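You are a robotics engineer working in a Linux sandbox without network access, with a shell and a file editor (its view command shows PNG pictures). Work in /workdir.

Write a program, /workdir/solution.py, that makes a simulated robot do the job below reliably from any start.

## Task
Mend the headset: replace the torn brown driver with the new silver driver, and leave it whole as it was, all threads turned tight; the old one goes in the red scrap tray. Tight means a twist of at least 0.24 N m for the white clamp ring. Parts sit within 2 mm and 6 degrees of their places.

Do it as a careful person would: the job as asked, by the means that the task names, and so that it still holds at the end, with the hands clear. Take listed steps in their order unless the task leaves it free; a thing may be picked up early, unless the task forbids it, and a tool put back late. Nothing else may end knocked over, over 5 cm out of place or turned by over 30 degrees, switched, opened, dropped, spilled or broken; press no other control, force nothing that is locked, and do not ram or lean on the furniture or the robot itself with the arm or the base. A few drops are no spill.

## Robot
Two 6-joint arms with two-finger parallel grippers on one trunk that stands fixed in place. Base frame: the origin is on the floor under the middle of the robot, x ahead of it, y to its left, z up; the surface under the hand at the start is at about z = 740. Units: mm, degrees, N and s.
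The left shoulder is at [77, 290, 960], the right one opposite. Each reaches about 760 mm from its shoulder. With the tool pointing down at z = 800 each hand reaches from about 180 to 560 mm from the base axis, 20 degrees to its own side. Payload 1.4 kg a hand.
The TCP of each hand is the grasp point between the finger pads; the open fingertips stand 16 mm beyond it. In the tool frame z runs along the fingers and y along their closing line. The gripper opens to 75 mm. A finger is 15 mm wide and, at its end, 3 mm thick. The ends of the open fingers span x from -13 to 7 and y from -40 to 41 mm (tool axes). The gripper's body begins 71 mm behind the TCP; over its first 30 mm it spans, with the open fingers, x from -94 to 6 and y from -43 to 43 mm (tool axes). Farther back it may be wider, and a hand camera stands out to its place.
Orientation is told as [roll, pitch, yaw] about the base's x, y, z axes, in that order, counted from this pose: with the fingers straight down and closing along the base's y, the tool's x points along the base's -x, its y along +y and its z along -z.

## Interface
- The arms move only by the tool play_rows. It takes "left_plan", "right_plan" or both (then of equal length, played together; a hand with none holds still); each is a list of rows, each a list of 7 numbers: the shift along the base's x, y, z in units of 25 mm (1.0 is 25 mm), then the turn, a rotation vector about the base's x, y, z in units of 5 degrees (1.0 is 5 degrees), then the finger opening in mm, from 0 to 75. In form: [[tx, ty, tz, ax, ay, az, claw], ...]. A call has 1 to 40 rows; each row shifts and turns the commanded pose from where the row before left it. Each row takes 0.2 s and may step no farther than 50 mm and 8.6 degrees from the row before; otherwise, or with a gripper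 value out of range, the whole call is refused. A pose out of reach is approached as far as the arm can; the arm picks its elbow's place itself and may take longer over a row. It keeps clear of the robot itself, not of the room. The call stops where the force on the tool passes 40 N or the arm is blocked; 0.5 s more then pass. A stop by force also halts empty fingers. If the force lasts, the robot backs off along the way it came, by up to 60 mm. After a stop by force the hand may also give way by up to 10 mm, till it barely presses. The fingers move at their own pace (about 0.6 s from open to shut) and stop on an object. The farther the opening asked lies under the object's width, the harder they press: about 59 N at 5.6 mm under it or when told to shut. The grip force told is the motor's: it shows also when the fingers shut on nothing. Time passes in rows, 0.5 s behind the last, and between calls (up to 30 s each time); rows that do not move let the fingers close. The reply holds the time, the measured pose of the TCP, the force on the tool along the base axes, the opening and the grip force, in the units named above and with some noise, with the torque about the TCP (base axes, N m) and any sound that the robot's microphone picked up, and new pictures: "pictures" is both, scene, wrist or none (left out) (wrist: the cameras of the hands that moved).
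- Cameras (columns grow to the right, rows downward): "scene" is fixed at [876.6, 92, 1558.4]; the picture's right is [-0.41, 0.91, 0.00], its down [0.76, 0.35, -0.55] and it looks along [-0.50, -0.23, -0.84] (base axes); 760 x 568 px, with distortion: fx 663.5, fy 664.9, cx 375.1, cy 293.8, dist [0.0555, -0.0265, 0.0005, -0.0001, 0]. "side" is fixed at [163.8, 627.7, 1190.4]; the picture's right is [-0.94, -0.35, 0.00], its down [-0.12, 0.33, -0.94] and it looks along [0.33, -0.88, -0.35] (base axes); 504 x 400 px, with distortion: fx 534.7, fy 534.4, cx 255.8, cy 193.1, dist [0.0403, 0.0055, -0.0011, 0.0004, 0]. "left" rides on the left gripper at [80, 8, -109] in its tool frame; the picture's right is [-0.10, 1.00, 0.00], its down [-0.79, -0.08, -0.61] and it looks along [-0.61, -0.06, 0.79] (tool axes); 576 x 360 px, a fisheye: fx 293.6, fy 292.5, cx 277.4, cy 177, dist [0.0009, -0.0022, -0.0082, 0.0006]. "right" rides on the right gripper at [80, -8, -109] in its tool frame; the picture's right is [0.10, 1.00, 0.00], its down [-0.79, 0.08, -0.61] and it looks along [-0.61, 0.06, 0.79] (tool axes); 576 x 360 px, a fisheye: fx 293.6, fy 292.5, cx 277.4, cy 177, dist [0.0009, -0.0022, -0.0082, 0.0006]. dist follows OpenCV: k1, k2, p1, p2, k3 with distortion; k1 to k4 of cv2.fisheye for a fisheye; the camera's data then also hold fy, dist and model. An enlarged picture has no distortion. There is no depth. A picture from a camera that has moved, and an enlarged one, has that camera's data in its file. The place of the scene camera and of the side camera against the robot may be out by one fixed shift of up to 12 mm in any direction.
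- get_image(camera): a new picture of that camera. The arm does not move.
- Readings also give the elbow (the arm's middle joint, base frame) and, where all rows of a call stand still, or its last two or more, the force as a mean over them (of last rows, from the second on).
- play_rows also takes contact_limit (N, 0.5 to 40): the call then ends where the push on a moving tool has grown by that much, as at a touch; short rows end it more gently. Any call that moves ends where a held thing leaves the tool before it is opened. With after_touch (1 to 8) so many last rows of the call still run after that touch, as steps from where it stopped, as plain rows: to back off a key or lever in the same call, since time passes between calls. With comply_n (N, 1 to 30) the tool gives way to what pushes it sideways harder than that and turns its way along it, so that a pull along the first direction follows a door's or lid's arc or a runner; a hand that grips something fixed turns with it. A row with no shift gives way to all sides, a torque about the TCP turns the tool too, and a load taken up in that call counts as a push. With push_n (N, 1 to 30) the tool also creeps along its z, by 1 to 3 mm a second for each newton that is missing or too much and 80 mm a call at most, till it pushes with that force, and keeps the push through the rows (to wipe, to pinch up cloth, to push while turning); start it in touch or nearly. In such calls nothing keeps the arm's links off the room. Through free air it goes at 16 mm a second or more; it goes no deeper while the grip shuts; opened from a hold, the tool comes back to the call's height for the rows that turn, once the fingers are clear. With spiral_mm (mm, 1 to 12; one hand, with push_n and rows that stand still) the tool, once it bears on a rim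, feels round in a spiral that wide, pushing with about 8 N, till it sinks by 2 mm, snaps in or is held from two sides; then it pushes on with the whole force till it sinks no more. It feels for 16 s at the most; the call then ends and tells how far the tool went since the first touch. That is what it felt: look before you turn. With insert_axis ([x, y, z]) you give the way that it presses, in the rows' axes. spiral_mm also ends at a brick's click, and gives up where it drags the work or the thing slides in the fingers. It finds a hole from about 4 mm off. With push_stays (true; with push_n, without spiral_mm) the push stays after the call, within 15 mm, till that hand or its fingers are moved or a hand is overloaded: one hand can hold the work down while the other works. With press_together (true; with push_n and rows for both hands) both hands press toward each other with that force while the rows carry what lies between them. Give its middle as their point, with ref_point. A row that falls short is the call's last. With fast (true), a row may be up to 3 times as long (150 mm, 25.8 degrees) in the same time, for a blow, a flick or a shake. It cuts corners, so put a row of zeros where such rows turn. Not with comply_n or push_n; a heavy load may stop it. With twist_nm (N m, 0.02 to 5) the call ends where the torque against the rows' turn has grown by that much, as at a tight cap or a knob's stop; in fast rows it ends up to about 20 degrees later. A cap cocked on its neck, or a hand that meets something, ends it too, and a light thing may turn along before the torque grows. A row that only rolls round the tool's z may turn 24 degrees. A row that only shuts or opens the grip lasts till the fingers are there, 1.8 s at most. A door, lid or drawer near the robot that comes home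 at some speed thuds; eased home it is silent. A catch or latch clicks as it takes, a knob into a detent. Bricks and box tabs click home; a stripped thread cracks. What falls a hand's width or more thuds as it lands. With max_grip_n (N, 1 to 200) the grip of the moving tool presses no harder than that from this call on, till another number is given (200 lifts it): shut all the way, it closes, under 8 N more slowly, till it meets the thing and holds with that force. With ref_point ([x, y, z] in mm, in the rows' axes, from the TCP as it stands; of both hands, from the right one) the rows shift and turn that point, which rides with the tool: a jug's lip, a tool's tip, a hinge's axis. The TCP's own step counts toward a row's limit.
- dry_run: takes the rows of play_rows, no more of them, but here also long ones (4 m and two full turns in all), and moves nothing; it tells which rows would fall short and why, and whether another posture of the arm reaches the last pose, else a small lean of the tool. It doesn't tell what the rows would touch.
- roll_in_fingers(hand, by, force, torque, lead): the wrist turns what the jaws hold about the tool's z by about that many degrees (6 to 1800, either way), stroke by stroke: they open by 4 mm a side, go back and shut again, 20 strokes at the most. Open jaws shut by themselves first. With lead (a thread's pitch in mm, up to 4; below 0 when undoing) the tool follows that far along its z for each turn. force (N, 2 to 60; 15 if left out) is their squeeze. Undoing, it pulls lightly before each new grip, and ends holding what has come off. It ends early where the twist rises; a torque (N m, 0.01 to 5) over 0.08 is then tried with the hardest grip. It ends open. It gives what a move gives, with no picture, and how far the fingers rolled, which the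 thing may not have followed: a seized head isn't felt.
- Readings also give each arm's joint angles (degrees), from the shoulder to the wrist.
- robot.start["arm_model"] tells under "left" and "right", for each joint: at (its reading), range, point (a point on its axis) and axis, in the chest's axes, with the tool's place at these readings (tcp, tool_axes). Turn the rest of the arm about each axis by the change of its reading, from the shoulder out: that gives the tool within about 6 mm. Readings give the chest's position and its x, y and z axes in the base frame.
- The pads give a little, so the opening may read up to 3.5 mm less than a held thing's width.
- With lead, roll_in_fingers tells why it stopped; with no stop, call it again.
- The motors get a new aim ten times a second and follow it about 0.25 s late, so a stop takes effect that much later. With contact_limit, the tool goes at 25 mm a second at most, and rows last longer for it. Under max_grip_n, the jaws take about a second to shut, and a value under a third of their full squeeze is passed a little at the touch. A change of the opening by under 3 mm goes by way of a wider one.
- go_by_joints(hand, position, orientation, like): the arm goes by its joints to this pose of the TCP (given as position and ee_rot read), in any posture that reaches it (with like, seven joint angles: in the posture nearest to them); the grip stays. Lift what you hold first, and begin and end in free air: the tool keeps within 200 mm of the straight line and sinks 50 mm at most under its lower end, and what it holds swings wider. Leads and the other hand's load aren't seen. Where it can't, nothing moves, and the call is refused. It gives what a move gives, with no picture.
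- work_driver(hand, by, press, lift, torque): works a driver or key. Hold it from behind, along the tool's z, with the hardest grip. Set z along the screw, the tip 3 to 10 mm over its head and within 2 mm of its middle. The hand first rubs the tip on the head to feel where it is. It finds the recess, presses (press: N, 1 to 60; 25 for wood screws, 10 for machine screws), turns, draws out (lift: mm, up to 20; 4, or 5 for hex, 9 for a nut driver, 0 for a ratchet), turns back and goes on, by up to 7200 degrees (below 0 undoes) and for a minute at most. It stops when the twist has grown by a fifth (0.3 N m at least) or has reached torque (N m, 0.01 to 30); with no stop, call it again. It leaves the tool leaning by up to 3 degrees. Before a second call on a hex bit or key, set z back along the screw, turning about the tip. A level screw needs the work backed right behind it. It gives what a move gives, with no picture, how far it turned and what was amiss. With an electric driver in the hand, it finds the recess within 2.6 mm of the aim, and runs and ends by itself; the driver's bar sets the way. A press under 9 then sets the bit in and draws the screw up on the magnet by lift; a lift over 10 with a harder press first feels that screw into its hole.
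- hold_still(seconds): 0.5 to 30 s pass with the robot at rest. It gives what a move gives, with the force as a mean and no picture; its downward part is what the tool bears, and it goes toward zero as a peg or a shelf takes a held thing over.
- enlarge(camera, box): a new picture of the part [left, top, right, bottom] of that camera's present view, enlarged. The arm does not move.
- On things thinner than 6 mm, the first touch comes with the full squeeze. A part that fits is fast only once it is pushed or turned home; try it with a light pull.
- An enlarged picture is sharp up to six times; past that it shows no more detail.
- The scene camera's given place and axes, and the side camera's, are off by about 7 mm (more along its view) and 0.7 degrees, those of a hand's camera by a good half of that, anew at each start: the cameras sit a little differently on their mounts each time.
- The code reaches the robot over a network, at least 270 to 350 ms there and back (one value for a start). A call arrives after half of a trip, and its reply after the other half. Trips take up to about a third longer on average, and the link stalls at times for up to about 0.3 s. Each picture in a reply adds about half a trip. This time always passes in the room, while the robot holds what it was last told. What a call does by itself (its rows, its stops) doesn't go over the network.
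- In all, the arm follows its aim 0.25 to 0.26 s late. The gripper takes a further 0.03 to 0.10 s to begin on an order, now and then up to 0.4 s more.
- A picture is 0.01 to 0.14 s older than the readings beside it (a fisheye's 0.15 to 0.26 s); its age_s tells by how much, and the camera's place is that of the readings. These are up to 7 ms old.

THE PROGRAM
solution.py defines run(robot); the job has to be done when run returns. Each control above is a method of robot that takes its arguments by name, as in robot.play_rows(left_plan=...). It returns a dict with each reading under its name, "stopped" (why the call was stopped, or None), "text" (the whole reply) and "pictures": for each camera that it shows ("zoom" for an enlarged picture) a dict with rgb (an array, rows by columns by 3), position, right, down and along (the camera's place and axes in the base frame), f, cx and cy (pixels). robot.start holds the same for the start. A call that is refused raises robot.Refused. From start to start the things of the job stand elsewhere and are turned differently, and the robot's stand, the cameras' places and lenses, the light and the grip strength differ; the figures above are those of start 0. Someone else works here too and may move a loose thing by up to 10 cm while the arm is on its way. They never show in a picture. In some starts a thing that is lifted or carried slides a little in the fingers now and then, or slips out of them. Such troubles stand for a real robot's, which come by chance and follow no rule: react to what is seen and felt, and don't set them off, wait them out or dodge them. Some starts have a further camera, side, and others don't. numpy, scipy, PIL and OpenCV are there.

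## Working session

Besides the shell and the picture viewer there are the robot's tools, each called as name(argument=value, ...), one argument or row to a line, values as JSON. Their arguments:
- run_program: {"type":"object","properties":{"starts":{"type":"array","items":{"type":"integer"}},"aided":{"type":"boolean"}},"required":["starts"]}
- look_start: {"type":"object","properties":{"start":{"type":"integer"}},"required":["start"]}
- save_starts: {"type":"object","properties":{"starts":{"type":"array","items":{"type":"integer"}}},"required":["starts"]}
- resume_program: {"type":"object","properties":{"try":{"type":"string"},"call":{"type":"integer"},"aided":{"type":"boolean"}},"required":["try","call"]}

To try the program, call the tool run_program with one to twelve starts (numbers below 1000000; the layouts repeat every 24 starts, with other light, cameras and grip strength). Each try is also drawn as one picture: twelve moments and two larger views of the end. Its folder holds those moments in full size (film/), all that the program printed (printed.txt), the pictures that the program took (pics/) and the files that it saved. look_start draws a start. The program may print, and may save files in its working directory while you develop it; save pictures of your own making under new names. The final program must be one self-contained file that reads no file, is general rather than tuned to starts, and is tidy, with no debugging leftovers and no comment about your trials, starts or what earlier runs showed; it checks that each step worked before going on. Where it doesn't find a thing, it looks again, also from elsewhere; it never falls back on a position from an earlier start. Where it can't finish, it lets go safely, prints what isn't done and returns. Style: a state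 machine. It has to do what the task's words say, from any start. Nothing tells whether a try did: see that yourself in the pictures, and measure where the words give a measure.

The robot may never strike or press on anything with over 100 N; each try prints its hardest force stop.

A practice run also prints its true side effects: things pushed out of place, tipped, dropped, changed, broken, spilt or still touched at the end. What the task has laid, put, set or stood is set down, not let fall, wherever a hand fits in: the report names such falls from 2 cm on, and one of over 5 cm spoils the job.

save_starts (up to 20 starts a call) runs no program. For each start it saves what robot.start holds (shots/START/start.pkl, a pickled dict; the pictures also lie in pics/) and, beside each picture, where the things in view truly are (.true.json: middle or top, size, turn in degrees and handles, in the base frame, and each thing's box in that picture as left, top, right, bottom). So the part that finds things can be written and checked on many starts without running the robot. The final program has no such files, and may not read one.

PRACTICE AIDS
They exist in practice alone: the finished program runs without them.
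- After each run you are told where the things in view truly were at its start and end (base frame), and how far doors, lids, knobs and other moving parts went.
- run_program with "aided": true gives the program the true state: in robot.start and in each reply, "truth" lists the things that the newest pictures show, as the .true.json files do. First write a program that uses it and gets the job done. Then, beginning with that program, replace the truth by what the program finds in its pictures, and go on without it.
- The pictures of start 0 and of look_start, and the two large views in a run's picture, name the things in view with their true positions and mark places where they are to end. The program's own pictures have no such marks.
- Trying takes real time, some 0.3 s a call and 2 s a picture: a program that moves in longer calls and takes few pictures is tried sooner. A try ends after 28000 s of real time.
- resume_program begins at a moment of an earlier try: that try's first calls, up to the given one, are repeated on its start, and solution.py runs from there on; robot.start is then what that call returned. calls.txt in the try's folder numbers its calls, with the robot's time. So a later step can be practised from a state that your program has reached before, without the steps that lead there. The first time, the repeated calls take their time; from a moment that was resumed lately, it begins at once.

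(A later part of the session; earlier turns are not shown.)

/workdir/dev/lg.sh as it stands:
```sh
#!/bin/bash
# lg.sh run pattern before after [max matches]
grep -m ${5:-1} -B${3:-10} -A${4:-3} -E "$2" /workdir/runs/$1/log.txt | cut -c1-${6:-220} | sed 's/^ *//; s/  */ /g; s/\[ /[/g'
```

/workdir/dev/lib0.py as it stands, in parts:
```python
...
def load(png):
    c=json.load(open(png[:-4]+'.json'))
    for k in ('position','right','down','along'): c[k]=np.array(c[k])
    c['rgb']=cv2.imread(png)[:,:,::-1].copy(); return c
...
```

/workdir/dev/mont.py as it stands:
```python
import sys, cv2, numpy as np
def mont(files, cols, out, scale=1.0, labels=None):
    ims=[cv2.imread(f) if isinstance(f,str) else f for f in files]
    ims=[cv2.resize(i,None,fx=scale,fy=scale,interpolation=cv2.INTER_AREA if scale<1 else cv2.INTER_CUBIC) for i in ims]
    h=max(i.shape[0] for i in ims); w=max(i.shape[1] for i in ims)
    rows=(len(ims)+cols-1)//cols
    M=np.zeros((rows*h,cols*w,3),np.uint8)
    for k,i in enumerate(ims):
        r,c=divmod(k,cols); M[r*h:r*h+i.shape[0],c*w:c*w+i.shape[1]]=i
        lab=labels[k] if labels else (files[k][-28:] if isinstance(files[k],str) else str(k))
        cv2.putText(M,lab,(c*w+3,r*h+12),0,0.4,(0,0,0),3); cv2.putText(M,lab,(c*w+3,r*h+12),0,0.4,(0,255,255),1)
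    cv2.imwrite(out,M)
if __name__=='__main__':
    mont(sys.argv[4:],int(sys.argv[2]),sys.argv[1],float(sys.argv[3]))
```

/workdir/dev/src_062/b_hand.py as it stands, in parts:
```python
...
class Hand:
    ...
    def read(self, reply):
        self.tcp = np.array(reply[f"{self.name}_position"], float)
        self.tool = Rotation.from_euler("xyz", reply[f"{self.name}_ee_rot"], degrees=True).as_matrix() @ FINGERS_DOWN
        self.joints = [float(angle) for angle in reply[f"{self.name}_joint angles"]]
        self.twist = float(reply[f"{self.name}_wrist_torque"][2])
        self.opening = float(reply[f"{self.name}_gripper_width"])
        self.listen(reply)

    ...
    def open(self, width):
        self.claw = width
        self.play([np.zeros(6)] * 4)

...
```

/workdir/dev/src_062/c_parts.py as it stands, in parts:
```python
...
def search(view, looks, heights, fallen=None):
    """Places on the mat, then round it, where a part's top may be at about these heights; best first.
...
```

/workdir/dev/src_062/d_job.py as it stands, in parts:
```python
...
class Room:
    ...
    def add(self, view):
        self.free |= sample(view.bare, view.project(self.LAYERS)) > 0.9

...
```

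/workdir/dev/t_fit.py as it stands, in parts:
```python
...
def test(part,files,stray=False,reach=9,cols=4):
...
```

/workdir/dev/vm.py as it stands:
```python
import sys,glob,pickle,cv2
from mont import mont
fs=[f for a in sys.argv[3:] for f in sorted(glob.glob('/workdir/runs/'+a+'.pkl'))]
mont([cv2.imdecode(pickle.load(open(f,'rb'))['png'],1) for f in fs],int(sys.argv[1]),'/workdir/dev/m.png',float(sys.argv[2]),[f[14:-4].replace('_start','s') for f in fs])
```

run_program(
  starts=[122,124,126,128,131,133,134,135,139,140,141,143],
)

```text
start 122: the program ran to its end; ended at 1257 s after 722 calls; force stops 0; side effects: none; picture: runs/063_start122/film.png
truly, at the start (base frame, mm): new silver driver middle [624.0, -74.0, 760.0], turned 151.0 degrees; copper grille middle [426.0, 136.0, 789.0], turned -45.0 degrees; white clamp ring middle [426.0, 136.0, 787.0], turned -45.0 degrees; grey ear pad middle [426.0, 136.0, 793.0], turned -45.0 degrees; torn brown driver middle [426.0, 136.0, 783.0], turned -45.0 degrees; scrap top [573.0, -156.0, 756.0], turned -45.0 degrees; one-ear headset middle [382.0, 95.0, 768.0], turned -45.0 degrees; teal work board middle [403.0, 71.0, 756.0], turned -45.0 degrees; red scrap tray middle [573.0, -156.0, 763.0], turned -45.0 degrees; headset leaflet middle [720.0, 227.0, 873.0], turned -36.0 degrees
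truly, at the end (base frame, mm): new silver driver middle [399.0, 27.0, 760.0], turned 173.0 degrees; copper grille middle [290.0, 314.0, 755.0], turned -15.0 degrees; white clamp ring middle [340.0, 263.0, 760.0], turned 45.0 degrees; grey ear pad middle [267.0, 98.0, 767.0], turned -67.0 degrees; torn brown driver middle [575.0, -154.0, 764.0], turned -87.0 degrees; scrap top [573.0, -156.0, 756.0], turned -45.0 degrees; one-ear headset middle [381.0, 93.0, 768.0], turned -44.0 degrees; teal work board middle [403.0, 71.0, 756.0], turned -45.0 degrees; red scrap tray middle [573.0, -156.0, 763.0], turned -45.0 degrees
get bearings
loosen pad
take pad off
unscrew ring
take ring off
take grille off
take old driver out
scrap old driver
check tray
fit new driver
  setback: the new driver no longer lies where it did
recover
fit new driver
  setback: the new driver no longer lies where it did
recover
fit new driver
  setback: the new driver no longer lies where it did
recover
fit new driver
  setback: the new driver no longer lies where it did
recover
fit new driver
  setback: the new driver no longer lies where it did
recover
fit new driver
  setback: the new driver no longer lies where it did
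recover
fit new driver
  setback: the new driver no longer lies where it did
recover
fit new driver
  setback: the new driver no longer lies where it did
recover
fit new driver
  setback: the new driver no longer lies where it did
recover
fit new driver
  setback: the new driver no longer lies where it did
recover
Giving up at: fit new driver
Not done: fit the new driver; fit the grille; tighten the clamp ring; fit the ear pad

start 124: the program ran to its end; ended at 1195 s after 849 calls; force stops 0; side effects: none; picture: runs/063_start124/film.png
truly, at the start (base frame, mm): new silver driver middle [503.0, -7.0, 760.0], turned 123.0 degrees; copper grille middle [447.0, 195.0, 789.0], turned -90.0 degrees; white clamp ring middle [447.0, 195.0, 787.0], turned -90.0 degrees; grey ear pad middle [447.0, 195.0, 793.0], turned -90.0 degrees; torn brown driver middle [447.0, 195.0, 783.0], turned -90.0 degrees; scrap top [495.0, -107.0, 756.0], turned 7.0 degrees; one-ear headset middle [387.0, 198.0, 768.0], turned -90.0 degrees; teal work board middle [385.0, 165.0, 756.0], turned -90.0 degrees; red scrap tray middle [495.0, -107.0, 763.0], turned 7.0 degrees; headset leaflet middle [712.0, 170.0, 873.0], turned -83.0 degrees
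truly, at the end (base frame, mm): new silver driver middle [445.0, 195.0, 783.0], turned 109.0 degrees; copper grille middle [444.0, 195.0, 789.0], turned -95.0 degrees; white clamp ring middle [445.0, 195.0, 786.0], turned -62.0 degrees; grey ear pad middle [445.0, 195.0, 793.0], turned -87.0 degrees; torn brown driver middle [495.0, -109.0, 764.0], turned -135.0 degrees; scrap top [495.0, -107.0, 756.0], turned 7.0 degrees; one-ear headset middle [386.0, 198.0, 768.0], turned -91.0 degrees; teal work board middle [385.0, 165.0, 756.0], turned -90.0 degrees; red scrap tray middle [495.0, -107.0, 763.0], turned 7.0 degrees
get bearings
loosen pad
take pad off
unscrew ring
take ring off
take grille off
take old driver out
scrap old driver
check tray
fit new driver
fit grille
set ring on
tighten ring
fit pad
The headset is mended.

start 126: the program ran to its end; ended at 1286 s after 931 calls; force stops 0; side effects: none; picture: runs/063_start126/film.png
truly, at the start (base frame, mm): new silver driver middle [502.0, -94.0, 760.0], turned 55.0 degrees; copper grille middle [497.0, 195.0, 789.0], turned -90.0 degrees; white clamp ring middle [497.0, 195.0, 787.0], turned -90.0 degrees; grey ear pad middle [497.0, 195.0, 793.0], turned -90.0 degrees; torn brown driver middle [497.0, 195.0, 783.0], turned -90.0 degrees; scrap top [395.0, -115.0, 756.0], turned -90.0 degrees; red scrap tray middle [395.0, -115.0, 763.0], turned -90.0 degrees; teal work board middle [435.0, 165.0, 756.0], turned -90.0 degrees; one-ear headset middle [437.0, 197.0, 768.0], turned -90.0 degrees
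truly, at the end (base frame, mm): new silver driver middle [495.0, 195.0, 783.0], turned 50.0 degrees; copper grille middle [495.0, 195.0, 789.0], turned -94.0 degrees; white clamp ring middle [496.0, 195.0, 786.0], turned -54.0 degrees; grey ear pad middle [496.0, 195.0, 793.0], turned -92.0 degrees; torn brown driver middle [396.0, -117.0, 764.0], turned -144.0 degrees; scrap top [395.0, -115.0, 756.0], turned -90.0 degrees; red scrap tray middle [395.0, -115.0, 763.0], turned -90.0 degrees; one-ear headset middle [436.0, 198.0, 768.0], turned -91.0 degrees; teal work board middle [435.0, 165.0, 756.0], turned -90.0 degrees
get bearings
loosen pad
take pad off
unscrew ring
take ring off
take grille off
take old driver out
scrap old driver
check tray
fit new driver
fit grille
set ring on
tighten ring
fit pad
The headset is mended.

start 128: the program ran to its end; ended at 1233 s after 876 calls; force stops 0; side effects: none; picture: runs/063_start128/film.png
truly, at the start (base frame, mm): new silver driver middle [425.0, -32.0, 760.0], turned 88.0 degrees; copper grille middle [447.0, 145.0, 789.0], turned -90.0 degrees; white clamp ring middle [447.0, 145.0, 787.0], turned -90.0 degrees; grey ear pad middle [447.0, 145.0, 793.0], turned -90.0 degrees; torn brown driver middle [447.0, 145.0, 783.0], turned -90.0 degrees; scrap top [345.0, -165.0, 756.0], turned -90.0 degrees; red scrap tray middle [345.0, -165.0, 763.0], turned -90.0 degrees; one-ear headset middle [387.0, 147.0, 768.0], turned -90.0 degrees; teal work board middle [385.0, 115.0, 756.0], turned -90.0 degrees; headset leaflet middle [682.0, 179.0, 873.0], turned -92.0 degrees
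truly, at the end (base frame, mm): new silver driver middle [445.0, 145.0, 783.0], turned 105.0 degrees; copper grille middle [445.0, 145.0, 789.0], turned -96.0 degrees; white clamp ring middle [446.0, 145.0, 786.0], turned -53.0 degrees; grey ear pad middle [446.0, 145.0, 793.0], turned -92.0 degrees; torn brown driver middle [347.0, -167.0, 764.0], turned -133.0 degrees; scrap top [345.0, -165.0, 756.0], turned -90.0 degrees; red scrap tray middle [345.0, -165.0, 763.0], turned -90.0 degrees; one-ear headset middle [386.0, 148.0, 768.0], turned -91.0 degrees; teal work board middle [385.0, 115.0, 756.0], turned -90.0 degrees
get bearings
loosen pad
take pad off
unscrew ring
take ring off
take grille off
take old driver out
scrap old driver
  setback: the torn driver no longer lies where it did
recover
scrap old driver
check tray
fit new driver
fit grille
set ring on
tighten ring
fit pad
The headset is mended.

start 131: the program ran to its end; ended at 1309 s after 739 calls; force stops 0; side effects: none; picture: runs/063_start131/film.png
truly, at the start (base frame, mm): new silver driver middle [528.0, -135.0, 760.0], turned 113.0 degrees; copper grille middle [447.0, 145.0, 789.0], turned -90.0 degrees; white clamp ring middle [447.0, 145.0, 787.0], turned -90.0 degrees; grey ear pad middle [447.0, 145.0, 793.0], turned -90.0 degrees; torn brown driver middle [447.0, 145.0, 783.0], turned -90.0 degrees; scrap top [345.0, -165.0, 756.0], turned -90.0 degrees; one-ear headset middle [387.0, 148.0, 768.0], turned -90.0 degrees; red scrap tray middle [345.0, -165.0, 763.0], turned -90.0 degrees; teal work board middle [385.0, 115.0, 756.0], turned -90.0 degrees; headset leaflet middle [678.0, 164.0, 873.0], turned -90.0 degrees
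truly, at the end (base frame, mm): new silver driver middle [528.0, -135.0, 760.0], turned 113.0 degrees; copper grille middle [451.0, 311.0, 755.0], turned -66.0 degrees; white clamp ring middle [341.0, 335.0, 760.0], turned 8.0 degrees; grey ear pad middle [308.0, 231.0, 767.0], turned -83.0 degrees; torn brown driver middle [356.0, 87.0, 760.0], turned -84.0 degrees; scrap top [345.0, -165.0, 756.0], turned -90.0 degrees; red scrap tray middle [345.0, -165.0, 763.0], turned -90.0 degrees; one-ear headset middle [388.0, 146.0, 768.0], turned -90.0 degrees; teal work board middle [385.0, 115.0, 756.0], turned -90.0 degrees
get bearings
loosen pad
take pad off
unscrew ring
take ring off
take grille off
take old driver out
scrap old driver
  setback: the torn driver no longer lies where it did
recover
scrap old driver
  setback: the torn driver no longer lies where it did
recover
scrap old driver
  setback: the torn driver no longer lies where it did
recover
scrap old driver
  setback: the torn driver no longer lies where it did
recover
scrap old driver
  setback: the torn driver no longer lies where it did
recover
scrap old driver
  setback: the torn driver no longer lies where it did
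recover
scrap old driver
  setback: the torn driver no longer lies where it did
recover
scrap old driver
  setback: the torn driver no longer lies where it did
recover
scrap old driver
  setback: the torn driver no longer lies where it did
recover
scrap old driver
  setback: the torn driver no longer lies where it did
recover
Giving up at: scrap old driver
Not done: put the torn driver in the tray; fit the new driver; fit the grille; tighten the clamp ring; fit the ear pad

start 133: the program ran to its end; ended at 1262 s after 934 calls; force stops 0; side effects: none; picture: runs/063_start133/film.png
truly, at the start (base frame, mm): new silver driver middle [580.0, -118.0, 760.0], turned 116.0 degrees; copper grille middle [497.0, 145.0, 789.0], turned -90.0 degrees; white clamp ring middle [497.0, 145.0, 787.0], turned -90.0 degrees; grey ear pad middle [497.0, 145.0, 793.0], turned -90.0 degrees; torn brown driver middle [497.0, 145.0, 783.0], turned -90.0 degrees; scrap top [429.0, -83.0, 756.0], turned 81.0 degrees; red scrap tray middle [429.0, -83.0, 763.0], turned 81.0 degrees; one-ear headset middle [437.0, 147.0, 768.0], turned -90.0 degrees; teal work board middle [435.0, 115.0, 756.0], turned -90.0 degrees
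truly, at the end (base frame, mm): new silver driver middle [497.0, 145.0, 783.0], turned 140.0 degrees; copper grille middle [496.0, 145.0, 789.0], turned -96.0 degrees; white clamp ring middle [497.0, 144.0, 786.0], turned -62.0 degrees; grey ear pad middle [497.0, 144.0, 793.0], turned -93.0 degrees; torn brown driver middle [429.0, -83.0, 764.0], turned -137.0 degrees; scrap top [429.0, -83.0, 756.0], turned 81.0 degrees; red scrap tray middle [429.0, -83.0, 763.0], turned 81.0 degrees; one-ear headset middle [437.0, 148.0, 768.0], turned -91.0 degrees; teal work board middle [435.0, 115.0, 756.0], turned -90.0 degrees
get bearings
loosen pad
take pad off
unscrew ring
take ring off
take grille off
take old driver out
scrap old driver
check tray
fit new driver
fit grille
set ring on
tighten ring
fit pad
The headset is mended.

start 134: the program ran to its end; ended at 1552 s after 1126 calls; force stops 0; side effects: none; picture: runs/063_start134/film.png
truly, at the start (base frame, mm): new silver driver middle [598.0, -195.0, 760.0], turned -2.0 degrees; copper grille middle [547.0, 95.0, 789.0], turned -90.0 degrees; white clamp ring middle [547.0, 95.0, 787.0], turned -90.0 degrees; grey ear pad middle [547.0, 95.0, 793.0], turned -90.0 degrees; torn brown driver middle [547.0, 95.0, 783.0], turned -90.0 degrees; scrap top [445.0, -215.0, 756.0], turned -90.0 degrees; red scrap tray middle [445.0, -215.0, 763.0], turned -90.0 degrees; teal work board middle [485.0, 65.0, 756.0], turned -90.0 degrees; one-ear headset middle [487.0, 97.0, 768.0], turned -90.0 degrees
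truly, at the end (base frame, mm): new silver driver middle [549.0, 93.0, 783.0], turned 33.0 degrees; copper grille middle [549.0, 93.0, 789.0], turned -98.0 degrees; white clamp ring middle [549.0, 93.0, 786.0], turned -41.0 degrees; grey ear pad middle [549.0, 93.0, 793.0], turned -92.0 degrees; torn brown driver middle [446.0, -216.0, 764.0], turned -131.0 degrees; scrap top [445.0, -215.0, 756.0], turned -90.0 degrees; red scrap tray middle [445.0, -215.0, 763.0], turned -90.0 degrees; one-ear headset middle [489.0, 97.0, 768.0], turned -92.0 degrees; teal work board middle [485.0, 65.0, 756.0], turned -90.0 degrees
get bearings
loosen pad
take pad off
unscrew ring
take ring off
take grille off
take old driver out
scrap old driver
check tray
fit new driver
fit grille
set ring on
tighten ring
fit pad
The headset is mended.

start 135: the program ran to its end; ended at 1341 s after 951 calls; force stops 0; side effects: none; picture: runs/063_start135/film.png
truly, at the start (base frame, mm): new silver driver middle [506.0, -218.0, 760.0], turned 143.0 degrees; copper grille middle [497.0, 45.0, 789.0], turned -90.0 degrees; white clamp ring middle [497.0, 45.0, 787.0], turned -90.0 degrees; grey ear pad middle [497.0, 45.0, 793.0], turned -90.0 degrees; torn brown driver middle [497.0, 45.0, 783.0], turned -90.0 degrees; scrap top [395.0, -265.0, 756.0], turned -90.0 degrees; red scrap tray middle [395.0, -265.0, 763.0], turned -90.0 degrees; one-ear headset middle [437.0, 47.0, 768.0], turned -90.0 degrees; teal work board middle [435.0, 15.0, 756.0], turned -90.0 degrees
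truly, at the end (base frame, mm): new silver driver middle [498.0, 43.0, 783.0], turned 100.0 degrees; copper grille middle [498.0, 43.0, 789.0], turned -95.0 degrees; white clamp ring middle [498.0, 43.0, 786.0], turned -52.0 degrees; grey ear pad middle [498.0, 43.0, 793.0], turned -82.0 degrees; torn brown driver middle [395.0, -267.0, 764.0], turned -134.0 degrees; scrap top [395.0, -265.0, 756.0], turned -90.0 degrees; red scrap tray middle [395.0, -265.0, 763.0], turned -90.0 degrees; one-ear headset middle [439.0, 48.0, 768.0], turned -92.0 degrees; teal work board middle [435.0, 15.0, 756.0], turned -90.0 degrees
get bearings
loosen pad
take pad off
unscrew ring
take ring off
take grille off
take old driver out
scrap old driver
check tray
fit new driver
  setback: the new driver no longer lies where it did
recover
fit new driver
fit grille
set ring on
tighten ring
fit pad
The headset is mended.

start 139: the program ran to its end; ended at 1286 s after 916 calls; force stops 0; side effects: none; picture: runs/063_start139/film.png
truly, at the start (base frame, mm): new silver driver middle [506.0, -78.0, 760.0], turned 104.0 degrees; copper grille middle [497.0, 195.0, 789.0], turned -90.0 degrees; white clamp ring middle [497.0, 195.0, 787.0], turned -90.0 degrees; grey ear pad middle [497.0, 195.0, 793.0], turned -90.0 degrees; torn brown driver middle [497.0, 195.0, 783.0], turned -90.0 degrees; scrap top [395.0, -115.0, 756.0], turned -90.0 degrees; red scrap tray middle [395.0, -115.0, 763.0], turned -90.0 degrees; one-ear headset middle [437.0, 198.0, 768.0], turned -90.0 degrees; teal work board middle [435.0, 165.0, 756.0], turned -90.0 degrees
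truly, at the end (base frame, mm): new silver driver middle [495.0, 195.0, 783.0], turned 96.0 degrees; copper grille middle [495.0, 195.0, 789.0], turned -93.0 degrees; white clamp ring middle [496.0, 195.0, 786.0], turned -45.0 degrees; grey ear pad middle [496.0, 195.0, 793.0], turned -87.0 degrees; torn brown driver middle [397.0, -115.0, 764.0], turned -141.0 degrees; scrap top [395.0, -115.0, 756.0], turned -90.0 degrees; red scrap tray middle [395.0, -115.0, 763.0], turned -90.0 degrees; one-ear headset middle [436.0, 198.0, 768.0], turned -91.0 degrees; teal work board middle [435.0, 165.0, 756.0], turned -90.0 degrees
get bearings
loosen pad
take pad off
unscrew ring
take ring off
take grille off
take old driver out
scrap old driver
check tray
fit new driver
fit grille
set ring on
tighten ring
fit pad
The headset is mended.

start 140: the program ran to its end; ended at 1291 s after 972 calls; force stops 0; side effects: none; picture: runs/063_start140/film.png
truly, at the start (base frame, mm): new silver driver middle [486.0, -221.0, 760.0], turned -2.0 degrees; copper grille middle [447.0, 95.0, 789.0], turned -90.0 degrees; white clamp ring middle [447.0, 95.0, 787.0], turned -90.0 degrees; grey ear pad middle [447.0, 95.0, 793.0], turned -90.0 degrees; torn brown driver middle [447.0, 95.0, 783.0], turned -90.0 degrees; scrap top [345.0, -215.0, 756.0], turned -90.0 degrees; red scrap tray middle [345.0, -215.0, 763.0], turned -90.0 degrees; one-ear headset middle [387.0, 98.0, 768.0], turned -90.0 degrees; teal work board middle [385.0, 65.0, 756.0], turned -90.0 degrees; headset leaflet middle [724.0, 50.0, 873.0], turned -72.0 degrees
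truly, at the end (base frame, mm): new silver driver middle [446.0, 94.0, 783.0], turned 58.0 degrees; copper grille middle [446.0, 94.0, 789.0], turned -90.0 degrees; white clamp ring middle [447.0, 94.0, 786.0], turned -64.0 degrees; grey ear pad middle [447.0, 94.0, 793.0], turned -78.0 degrees; torn brown driver middle [346.0, -217.0, 764.0], turned -130.0 degrees; scrap top [345.0, -215.0, 756.0], turned -90.0 degrees; red scrap tray middle [345.0, -215.0, 763.0], turned -90.0 degrees; one-ear headset middle [387.0, 98.0, 768.0], turned -91.0 degrees; teal work board middle [385.0, 65.0, 756.0], turned -90.0 degrees
get bearings
loosen pad
take pad off
unscrew ring
take ring off
take grille off
take old driver out
scrap old driver
check tray
fit new driver
fit grille
set ring on
  setback: the clamp ring no longer lies where it did
recover
set ring on
tighten ring
fit pad
The headset is mended.

start 141: the program ran to its end; ended at 1433 s after 1040 calls; force stops 0; side effects: none; picture: runs/063_start141/film.png
truly, at the start (base frame, mm): new silver driver middle [574.0, -55.0, 760.0], turned 161.0 degrees; copper grille middle [497.0, 145.0, 789.0], turned -90.0 degrees; white clamp ring middle [497.0, 145.0, 787.0], turned -90.0 degrees; grey ear pad middle [497.0, 145.0, 793.0], turned -90.0 degrees; torn brown driver middle [497.0, 145.0, 783.0], turned -90.0 degrees; scrap top [395.0, -165.0, 756.0], turned -90.0 degrees; red scrap tray middle [395.0, -165.0, 763.0], turned -90.0 degrees; one-ear headset middle [437.0, 147.0, 768.0], turned -90.0 degrees; teal work board middle [435.0, 115.0, 756.0], turned -90.0 degrees
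truly, at the end (base frame, mm): new silver driver middle [497.0, 144.0, 783.0], turned -169.0 degrees; copper grille middle [497.0, 145.0, 789.0], turned -95.0 degrees; white clamp ring middle [497.0, 144.0, 786.0], turned -59.0 degrees; grey ear pad middle [497.0, 144.0, 793.0], turned -95.0 degrees; torn brown driver middle [398.0, -166.0, 764.0], turned -146.0 degrees; scrap top [395.0, -165.0, 756.0], turned -90.0 degrees; red scrap tray middle [395.0, -165.0, 763.0], turned -90.0 degrees; one-ear headset middle [437.0, 148.0, 768.0], turned -91.0 degrees; teal work board middle [435.0, 115.0, 756.0], turned -90.0 degrees
get bearings
loosen pad
take pad off
unscrew ring
take ring off
take grille off
take old driver out
scrap old driver
check tray
fit new driver
fit grille
set ring on
  setback: the clamp ring does not sit level in the fingers
recover
set ring on
tighten ring
fit pad
The headset is mended.

start 143: the program ran to its end; ended at 1602 s after 1158 calls; force stops 0; side effects: none; picture: runs/063_start143/film.png
truly, at the start (base frame, mm): new silver driver middle [539.0, -29.0, 760.0], turned 68.0 degrees; copper grille middle [547.0, 145.0, 789.0], turned -90.0 degrees; white clamp ring middle [547.0, 145.0, 787.0], turned -90.0 degrees; grey ear pad middle [547.0, 145.0, 793.0], turned -90.0 degrees; torn brown driver middle [547.0, 145.0, 783.0], turned -90.0 degrees; scrap top [523.0, -137.0, 756.0], turned 148.0 degrees; one-ear headset middle [487.0, 148.0, 768.0], turned -90.0 degrees; teal work board middle [485.0, 115.0, 756.0], turned -90.0 degrees; red scrap tray middle [523.0, -137.0, 763.0], turned 148.0 degrees
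truly, at the end (base frame, mm): new silver driver middle [549.0, 145.0, 783.0], turned 74.0 degrees; copper grille middle [549.0, 146.0, 789.0], turned -93.0 degrees; white clamp ring middle [549.0, 145.0, 786.0], turned 18.0 degrees; grey ear pad middle [549.0, 145.0, 793.0], turned -88.0 degrees; torn brown driver middle [522.0, -137.0, 764.0], turned -129.0 degrees; scrap top [523.0, -137.0, 756.0], turned 148.0 degrees; red scrap tray middle [523.0, -137.0, 763.0], turned 148.0 degrees; one-ear headset middle [489.0, 148.0, 768.0], turned -90.0 degrees; teal work board middle [485.0, 115.0, 756.0], turned -90.0 degrees
get bearings
loosen pad
take pad off
unscrew ring
take ring off
take grille off
take old driver out
scrap old driver
  setback: the torn driver no longer lies where it did
recover
scrap old driver
check tray
fit new driver
fit grille
set ring on
tighten ring
fit pad
The headset is mended.
```

```bash
cd /workdir; cp dev/sol.py solution.py
```

```text
(no output)
```

```bash
cd /workdir/dev; ./lg.sh 063_start122 'no longer lies' 14 26 1 190; echo ------; ./lg.sh 063_start131 'no longer lies' 14 26 1 190
```

```text
[449] descend () {'above': 15.4} ok=True steps=2 tip-goal=[1. 0.2 16.4]
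[450] look r tip=[57.8 -257.9 26.6] rpy=[0. -34.6 -22.6] jump=[1.9 1.3 0.5] n=[124] w=55.0
fit new driver: guess=[53.7 -258.5 16. ] top=[53.8 -258.4 15.9] at_h=[53.6 -258.3 16. ] lean=0.2 q=0.99
[453] descend () {'above': 9.9} ok=True steps=2 tip-goal=[0.2 1.3 9.4]
[461] descend () {'stall': 3} ok=True steps=8 tip-goal=[0.2 0. 0.5]
[463] shut 12 w=39.0 moved=[-0.9 0.9 -1.6] lag=[1.6 -0.1 -0.2]
[464] look r tip=[54.3 -259.2 8.5] rpy=[0. -35.3 -22.7] jump=[-0. -0.9 -0.2] n=[104] w=39.0
fit new driver: guess=[53.6 -258.3 16. ] top=[55.3 -259.4 15.2] at_h=[53.3 -258.7 16. ] lean=0.7 q=0.99
[477] look r tip=[-32. -29.6 37.6] rpy=[-0.3 -34.5 -0.2] jump=[-0.5 -2. 1.6] n=[244] w=38.8
[481] descend () {'above': 9} ok=True steps=3 tip-goal=[0.3 -0.4 9.7]
[482] look r tip=[-34.8 -28.8 18.3] rpy=[0.1 -34.3 -0.6] jump=[0.1 -0.5 0.3] n=[205] w=38.8
[492] descend () {'stall': 4} ok=False steps=10 tip-goal=[0.6 0. 0.8]
[501] look l tip=[-28.5 -34. 44.9] rpy=[0.1 -12.8 -84. ] jump=[6.6 -0.2 0.2] n=[156] w=54.0
fit new driver: guess=[-35.5 -28. 16. ] top=[-33.2 -34.8 10.7] at_h=[-33. -30.9 16. ] lean=9.0@-70 q=0.64
setback: the new driver no longer lies where it did
recover
== recover at call 502, t=None, real 14:34:52
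[508] look l tip=[23. 185.6 214.9] rpy=[0.1 -12.4 -91.4] jump=[-7.2 -1. 0.6] n=[240, 242] w=75.1
fit* 1s new driver: guess=[57.5 25. 50. ] None
fit* 1s new driver: guess=[-32.5 -25. 18. ] top=[-32.2 -25.4 20.9] at_h=[-32.8 -28.4 18. ] lean=0.3 q=0.81
fit* 1s new driver: guess=[74.8 12.6 32.3] None
fit* 1s upturned new driver: guess=[-37. -6.7 37.8] None
fit* 1s upturned new driver: guess=[-22.6 -15. 33.6] None
fit* 1s upturned new driver: guess=[67.9 12.7 37.5] None
[517] look l tip=[-25.5 -29.3 59.4] rpy=[-0.1 -12.8 -83.5] jump=[6.8 0.5 -0.6] n=[177] w=53.8
fit* 1s new driver: guess=[-32.2 -25.4 20.9] top=[-33.2 -26.4 17.6] at_h=[-33. -24.2 20.9] lean=2.4 q=0.82
fit* 1s upturned new driver: guess=[-32.2 -25.4 20.9] top=[-34.1 -33.2 22.9] at_h=[-34.2 -34.8 20.9] lean=12.7@-95 q=0.69
fit new driver
== fit_new_driver at call 518, t=None, real 14:35:58
[523] look l tip=[-33.3 -32.1 45.2] rpy=[-0.3 -12.8 -83.5] jump=[0.6 -0. 0.2] n=[135] w=53.8
fit new driver: guess=[-33.3 -27.4 16. ] top=[-33. -34.4 10.9] at_h=[-33. -30.7 16. ] lean=8.2@-70 q=0.64
setback: the new driver no longer lies where it did
recover
== recover at call 524, t=None, real 14:36:05
[530] look l tip=[22.8 186.4 215. ] rpy=[0.2 -12.4 -91.5] jump=[-7. -1. 0.7] n=[221, 220] w=75.1
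fit* 1s new driver: guess=[-32.5 -25. 18. ] top=[-32. -24.9 21.4] at_h=[-32.8 -28.5 18. ] lean=0.5 q=0.81
fit* 1s new driver: guess=[44.8 39.3 64.8] None
fit* 1s new driver: guess=[81.6 32.7 46.8] None
fit* 1s upturned new driver: guess=[-32.8 7.7 51.2] None
fit* 1s upturned new driver: guess=[69.9 -7.6 16.8] None
fit* 1s upturned new driver: guess=[-22.6 -15. 33.6] None
------
[326] shut 12 w=38.9 moved=[-0. 0. -0.1] lag=[1.4 -1.9 2.1]
[327] look l tip=[63.5 28.7 35.5] rpy=[0.2 -12.6 -21.8] jump=[0.1 -0.4 -0.1] n=[257] w=38.9
fit torn driver: guess=[62.7 29.2 38.7] top=[62.5 29.1 39.1] at_h=[62.9 28.9 38.7] lean=0.9 q=0.96
[333] look l tip=[64.6 28.3 40.4] rpy=[0.2 -12.8 -21.8] jump=[-0.5 -0.1 -0.7] n=[252] w=38.9
cup [62.6 29.3 -0.1]
[344] look l tip=[-26.2 -46.3 39.4] rpy=[0.3 -12.8 -37.8] jump=[-0.8 1.1 0.5] n=[242] w=38.9
[348] descend () {'above': 9} ok=True steps=3 tip-goal=[0. -0.6 10.2]
[349] look l tip=[-27.6 -45.2 22.9] rpy=[0.4 -12. -37.8] jump=[-0.2 -0.4 -0.1] n=[208] w=38.9
[353] descend () {'stall': 4} ok=True steps=4 tip-goal=[-0.2 -0.4 0.4]
scrap old driver
== scrap_old_driver at call 356, t=502.6, real 14:30:39
[357] look r tip=[-102.1 -328.5 217.1] rpy=[-0.2 -11.8 52.6] jump=[-0.2 -0.2 0.1] n=[287, 286] w=74.9
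[362] look r tip=[-23.2 -43.7 46.1] rpy=[0.2 -12.1 51.2] jump=[1.6 -2.3 -0.8] n=[212] w=54.1
fit torn driver: guess=[-28.2 -44.4 16. ] top=[-29.9 -45.2 17.7] at_h=[-29.2 -44.1 16. ] lean=8.4@-85 q=0.69
setback: the torn driver no longer lies where it did
recover
== recover at call 363, t=None, real 14:30:50
[370] look r tip=[-36.3 -273.5 70.6] rpy=[-0.1 -12.8 25.7] jump=[0.8 3.6 1.2] n=[318] w=74.9
[372] look l tip=[-97.3 262.2 213.4] rpy=[0. -12.2 -10.6] jump=[3.9 -2.3 0.8] n=[373, 380] w=74.9
[372] relook x2
fit* 0s torn driver: guess=[-32.5 -40. 18. ] top=[-29.1 -43.6 16. ] at_h=[-30.2 -41.4 18. ] lean=3.6 q=1.00
fit* 1s torn driver: guess=[-93.5 -145.2 66.3] None
fit* 1s upturned torn driver: guess=[10. -51. 56.9] None
fit* 1s upturned torn driver: guess=[-30. -51. 24.9] None
fit* 1s upturned torn driver: guess=[58.8 -4.7 18.9] None
[381] look l tip=[-27.8 -44.7 54. ] rpy=[0.5 -12.4 -37.7] jump=[-1.2 3.3 -0.6] n=[239] w=53.9
fit* 0s torn driver: guess=[-29.1 -43.6 16. ] top=[-28.1 -44.8 14.9] at_h=[-28.7 -44.3 16. ] lean=1.0 q=0.94
fit* 1s upturned torn driver: guess=[-29.1 -43.6 16. ] None
scrap old driver
== scrap_old_driver at call 382, t=None, real 14:32:21
[384] look r tip=[-108.6 -330.3 210.6] rpy=[-0.5 -10.7 51.1] jump=[-2.5 -1.5 -1. ] n=[285, 285] w=74.9
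[384] relook x2
[389] look r tip=[-24.8 -44.7 46.7] rpy=[0.5 -11.9 50.9] jump=[1.4 -3.1 -0.7] n=[211] w=54.2
fit torn driver: guess=[-28.7 -44.3 16. ] top=[-29.3 -44.1 16. ] at_h=[-29.3 -44.1 16. ] lean=9.1@-99 q=0.72
setback: the torn driver no longer lies where it did
recover
== recover at call 390, t=None, real 14:32:49
[397] look r tip=[-35.9 -274.1 71.1] rpy=[-0.2 -12.7 25.5] jump=[1. 3.2 1.5] n=[303] w=75.1
[399] look l tip=[-98.7 261.3 213.5] rpy=[0.2 -12.1 -10.7] jump=[3.4 -2.4 0.6] n=[393, 391] w=74.9
[399] relook x2
fit* 0s torn driver: guess=[-40. -22.5 34. ] top=[-31.4 -39. 20. ] at_h=[-39.4 -23.4 34. ] lean=2.8 q=1.00
```

```bash
cd /workdir/dev; cat t_fit.py; python3 vm.py 3 1 063_start122/v0502z 063_start122/v0518z 063_start122/v0501w 063_start131/v0363z 063_start131/v0382z 063_start131/v0362w
```

```text
import sol,dbg,sys,numpy as np,cv2,re
from sol import *
from mont import mont
src=open('sol.py').read()
i=src.index('def likenesses'); j=src.index('def round_marks')
code=src[i:j].replace("    if quality < ","    LAST.append([quality,place,axes,rows,np.abs(fit.fun[:-5])<1,face_matches(view, part.looks, place, axes),view])\n    if quality < ")
LAST=[]; exec(code)
def test(part,files,stray=False,reach=9,cols=4):
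    ims=[]
    for f in files:
        f,g=f if isinstance(f,tuple) else (f,None)
        v=dbg.load(sol,f'/workdir/runs/{f}.pkl'); g=v.info['point']+4*UP if g is None else np.array(g,float)
        LAST[:]=[]; r=fit_stray(v,part,g,reach) if stray else fit_part(v,part,g,reach); im=v.rgb.copy()
        print(f,r and (r.top,round(r.lean,1),round(r.quality,2)),end=' ')
        if LAST:
            q,place,axes,rows,ok,face,v=max(LAST,key=lambda l:l[0]); print('| best',round(q,2),face,place,rotation_vector(axes),len(rows),end='')
            for r,o in zip(rows,ok):
                cv2.circle(im,tuple(np.round(r[3:5]).astype(int)),2,(0,255,0) if o else (255,0,0),-1)
                cv2.circle(im,tuple(np.round(v.project(place+r[:3]@axes.T)).astype(int)),1,(0,0,255),-1)
        print(); ims.append(im[:,:,::-1])
    mont(ims,min(cols,len(ims)),'m.png',0.8,[f[0] if isinstance(f,tuple) else f for f in files])
if __name__=='__main__': test(eval(sys.argv[1]),sys.argv[2:])
```

View /workdir/dev/m.png

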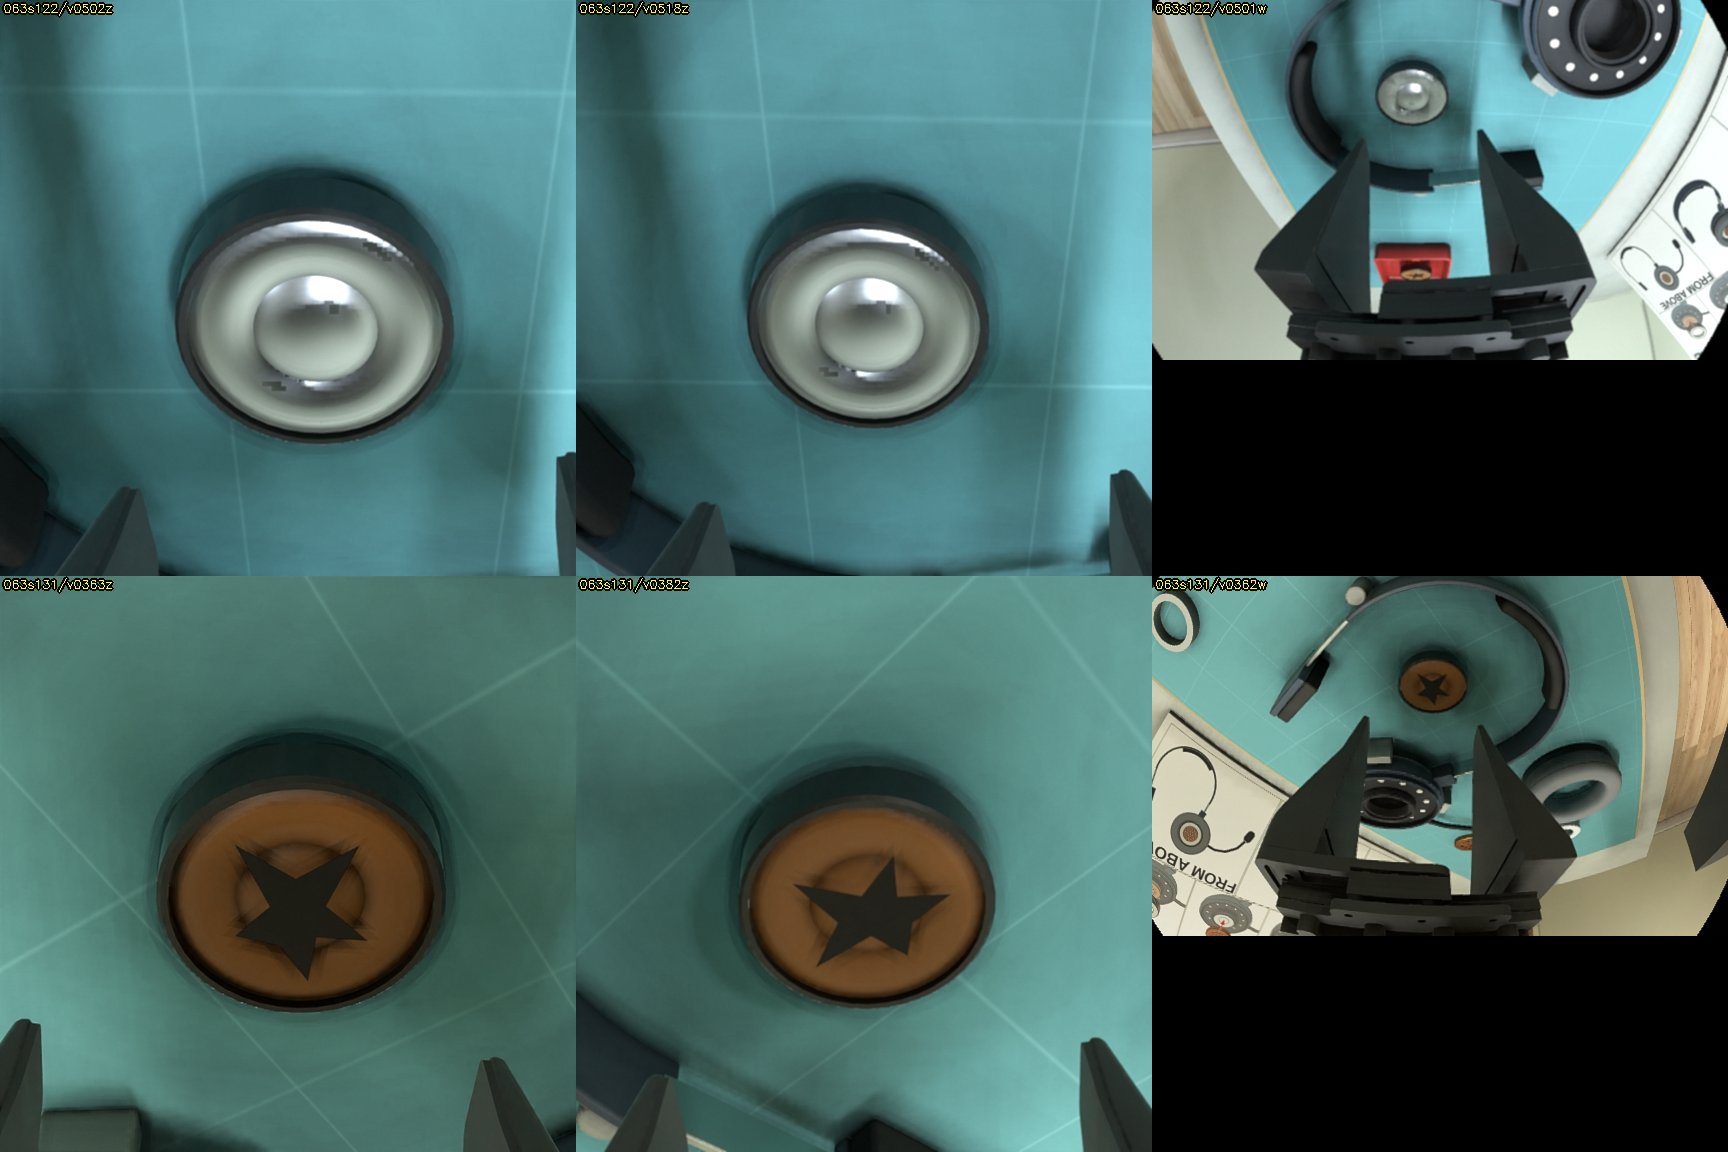

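```bash
cd /workdir/dev; nproc; cat > corpus.py <<'E'
import re,glob,pickle,numpy as np,os,sys
def vec(s): return np.array([float(x) for x in s.split()])
W={'ear pad':18.3,'clamp ring':52.6,'grille':43.6,'torn driver':38.8,'new driver':38.8}
items=[]
for f in sorted(glob.glob('../runs/0[4-9]*/log.txt')):
    d=os.path.dirname(f); n=0; state=''; used=set()
    if not glob.glob(d+'/job_0000*'): continue
    txt=open(f).read()
    if 'INJECTED' in txt: txt=txt[:txt.index('INJECTED')]
    for l in txt.split('\n'):
        m=re.search(r'== (\w+)',l)
        if m: state=m.group(1)
        m=re.match(r'\s+\[(\d+)\] look',l)
        if m: n=int(m.group(1))
        m=re.match(r'\s+fit ([a-z ]+): guess=\[(.*?)\]',l)
        if m and m.group(1) in W and state!='recover':
            g=vec(m.group(2)); best=None
            for k in range(n+1,n+4):
                z=f'{d}/v{k:04d}z.pkl'
                if not os.path.exists(z): break
                p=pickle.load(open(z,'rb')); e=np.linalg.norm(p['point']-g+[0,0,4])
                if best is None or e<best[0]-0.3: best=(e,z,p)
            if best and best[0]<12 and (n,m.group(1)) not in used:
                used.add((n,m.group(1))); p=best[2]; t=re.search(r'top=\[(.*?)\].*lean=([\d.]+)',l)
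                items.append(dict(file=best[1],name=m.group(1),guess=g,held=p['opening']<W[m.group(1)]+3,state=state,dist=np.linalg.norm(g-p['position']),old=t and (vec(t.group(1)),float(t.group(2)))))
pickle.dump(items,open('corpus.pk','wb'))
from collections import Counter
print(Counter((i['name'],i['held']) for i in items),len({os.path.dirname(i['file']) for i in items}))
E
python3 corpus.py; python3 - <<'E'
import pickle,numpy as np
I=pickle.load(open('/workdir/dev/corpus.pk','rb'))
for name in ('ear pad','clamp ring','grille','torn driver','new driver'):
  for held in (False,True):
    J=[i for i in I if i['name']==name and i['held']==held and i['dist']<200]
    L=np.array([i['old'][1] for i in J if i['old']])
    print(name,held,len(J),'none',len(J)-len(L),'lean pct',np.percentile(L,[50,90,97,99,100]).round(1))
E
```

```text
2
Counter({('clamp ring', False): 1032, ('ear pad', False): 470, ('new driver', False): 406, ('grille', False): 305, ('new driver', True): 292, ('grille', True): 288, ('torn driver', False): 276, ('clamp ring', True): 248, ('ear pad', True): 230, ('torn driver', True): 109}) 72
ear pad False 346 none 12 lean pct [0.3 0.5 0.7 0.9 1.1]
ear pad True 230 none 1 lean pct [ 0.5  1.5  2.9  3.5 13.2]
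clamp ring False 1027 none 13 lean pct [0.5 0.7 0.8 1.  4.4]
clamp ring True 248 none 15 lean pct [ 0.4  1.3  2.3  2.6 15.2]
grille False 260 none 4 lean pct [0.1 0.3 0.3 0.4 0.4]
grille True 288 none 10 lean pct [0.4 1.1 1.4 1.9 3.7]
torn driver False 243 none 7 lean pct [1.6 4.1 8.9 9.1 9.7]
torn driver True 109 none 0 lean pct [0.9 1.7 2.  5.  7.1]
new driver False 344 none 7 lean pct [0.4 1.8 7.6 8.1 9. ]
new driver True 292 none 0 lean pct [0.7 1.9 3.3 4.4 6. ]
```

```bash
cd /workdir/dev; cat > t_bad.py <<'E'
import pickle,numpy as np,sys,os
from t_fit import *
I=pickle.load(open('corpus.pk','rb')); part=eval(sys.argv[1])
J=sorted([i for i in I if i['name']==part.name and not i['held'] and i['dist']<200 and i['old']],key=lambda i:-i['old'][1])
seen=set(); K=[]
for i in J:
    d=os.path.dirname(i['file'])
    if d not in seen: seen.add(d); K.append(i)
test(part,[(i['file'][8:-4],i['guess']) for i in K[:12]])
E
python3 t_bad.py OLD_DRIVER | cut -c1-80; cp m.png m1.png; python3 t_bad.py NEW_DRIVER | cut -c1-80
```

```text
063_start131/v0470z (array([-29.6, -44.7,  16.9]), 8.7, np.float64(0.71)) | best
056_start113/v0352z (array([-27.7, -43.4,  15.3]), 9.3, np.float64(0.71)) | best
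063_start128/v0374z (array([-36.2, -34.8,  14.3]), 9.1, np.float64(0.71)) | best
043_start35/v0358z (array([-29.1, -35.2,  15.7]), 9.0, np.float64(0.76)) | best 
043_start31/v0519z (array([-132.4, -262.9,   16.1]), 8.9, np.float64(1.0)) | bes
062_start137/v0377z (array([-30.3, -37.2,  19.4]), 7.0, np.float64(0.57)) | best
052_start80/v0371z (array([-36.2, -35.1,  15.3]), 4.9, np.float64(0.74)) | best 
063_start135/v0373z (array([-37.9, -18. ,  16. ]), 4.3, np.float64(0.74)) | best
056_start111/v0344z (array([-35.9, -28. ,  16.1]), 4.4, np.float64(0.81)) | best
056_start118/v0567z (array([65.5, 30.6, 39.4]), 4.4, np.float64(1.0)) | best 1.0
043_start44/v0359z (array([-28.2, -26.8,  15.6]), 4.2, np.float64(0.85)) | best 
063_start140/v0366z (array([-27.7, -42.8,  15.5]), 4.2, np.float64(0.79)) | best
063_start122/v0502z (array([-33.2, -34.8,  10.7]), 9.0, np.float64(0.64)) | best
063_start135/v0440z (array([  71.7, -239.3,   10.4]), 8.6, np.float64(0.66)) | b
043_start44/v0616z (array([62.3, 29.7, 40.2]), 6.2, np.float64(0.97)) | best 0.9
052_start77/v0596z (array([61.1, 30.1, 40.2]), 4.4, np.float64(0.9)) | best 0.9 
052_start76/v0569z (array([62.8, 29.4, 40.2]), 4.0, np.float64(0.97)) | best 0.9
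063_start139/v0428z (array([  71.8, -241.7,   13.6]), 3.6, np.float64(0.94)) | b
052_start79/v0474z (array([  90.3, -151.9,   16.9]), 2.7, np.float64(0.97)) | be
063_start126/v0443z (array([  67.5, -258.1,   14.1]), 2.4, np.float64(0.91)) | b
052_start72/v0497z (array([ -73.1, -127.7,   16.2]), 2.3, np.float64(0.94)) | be
062_start132/v0489z (array([  47.1, -210.4,   15.9]), 2.2, np.float64(0.96)) | b
052_start74/v0485z (array([-25.4, -35.3,  16.6]), 2.1, np.float64(0.83)) | best 
056_start114/v0565z (array([  78.2, -137.3,   14.3]), 1.9, np.float64(0.91)) | b
```

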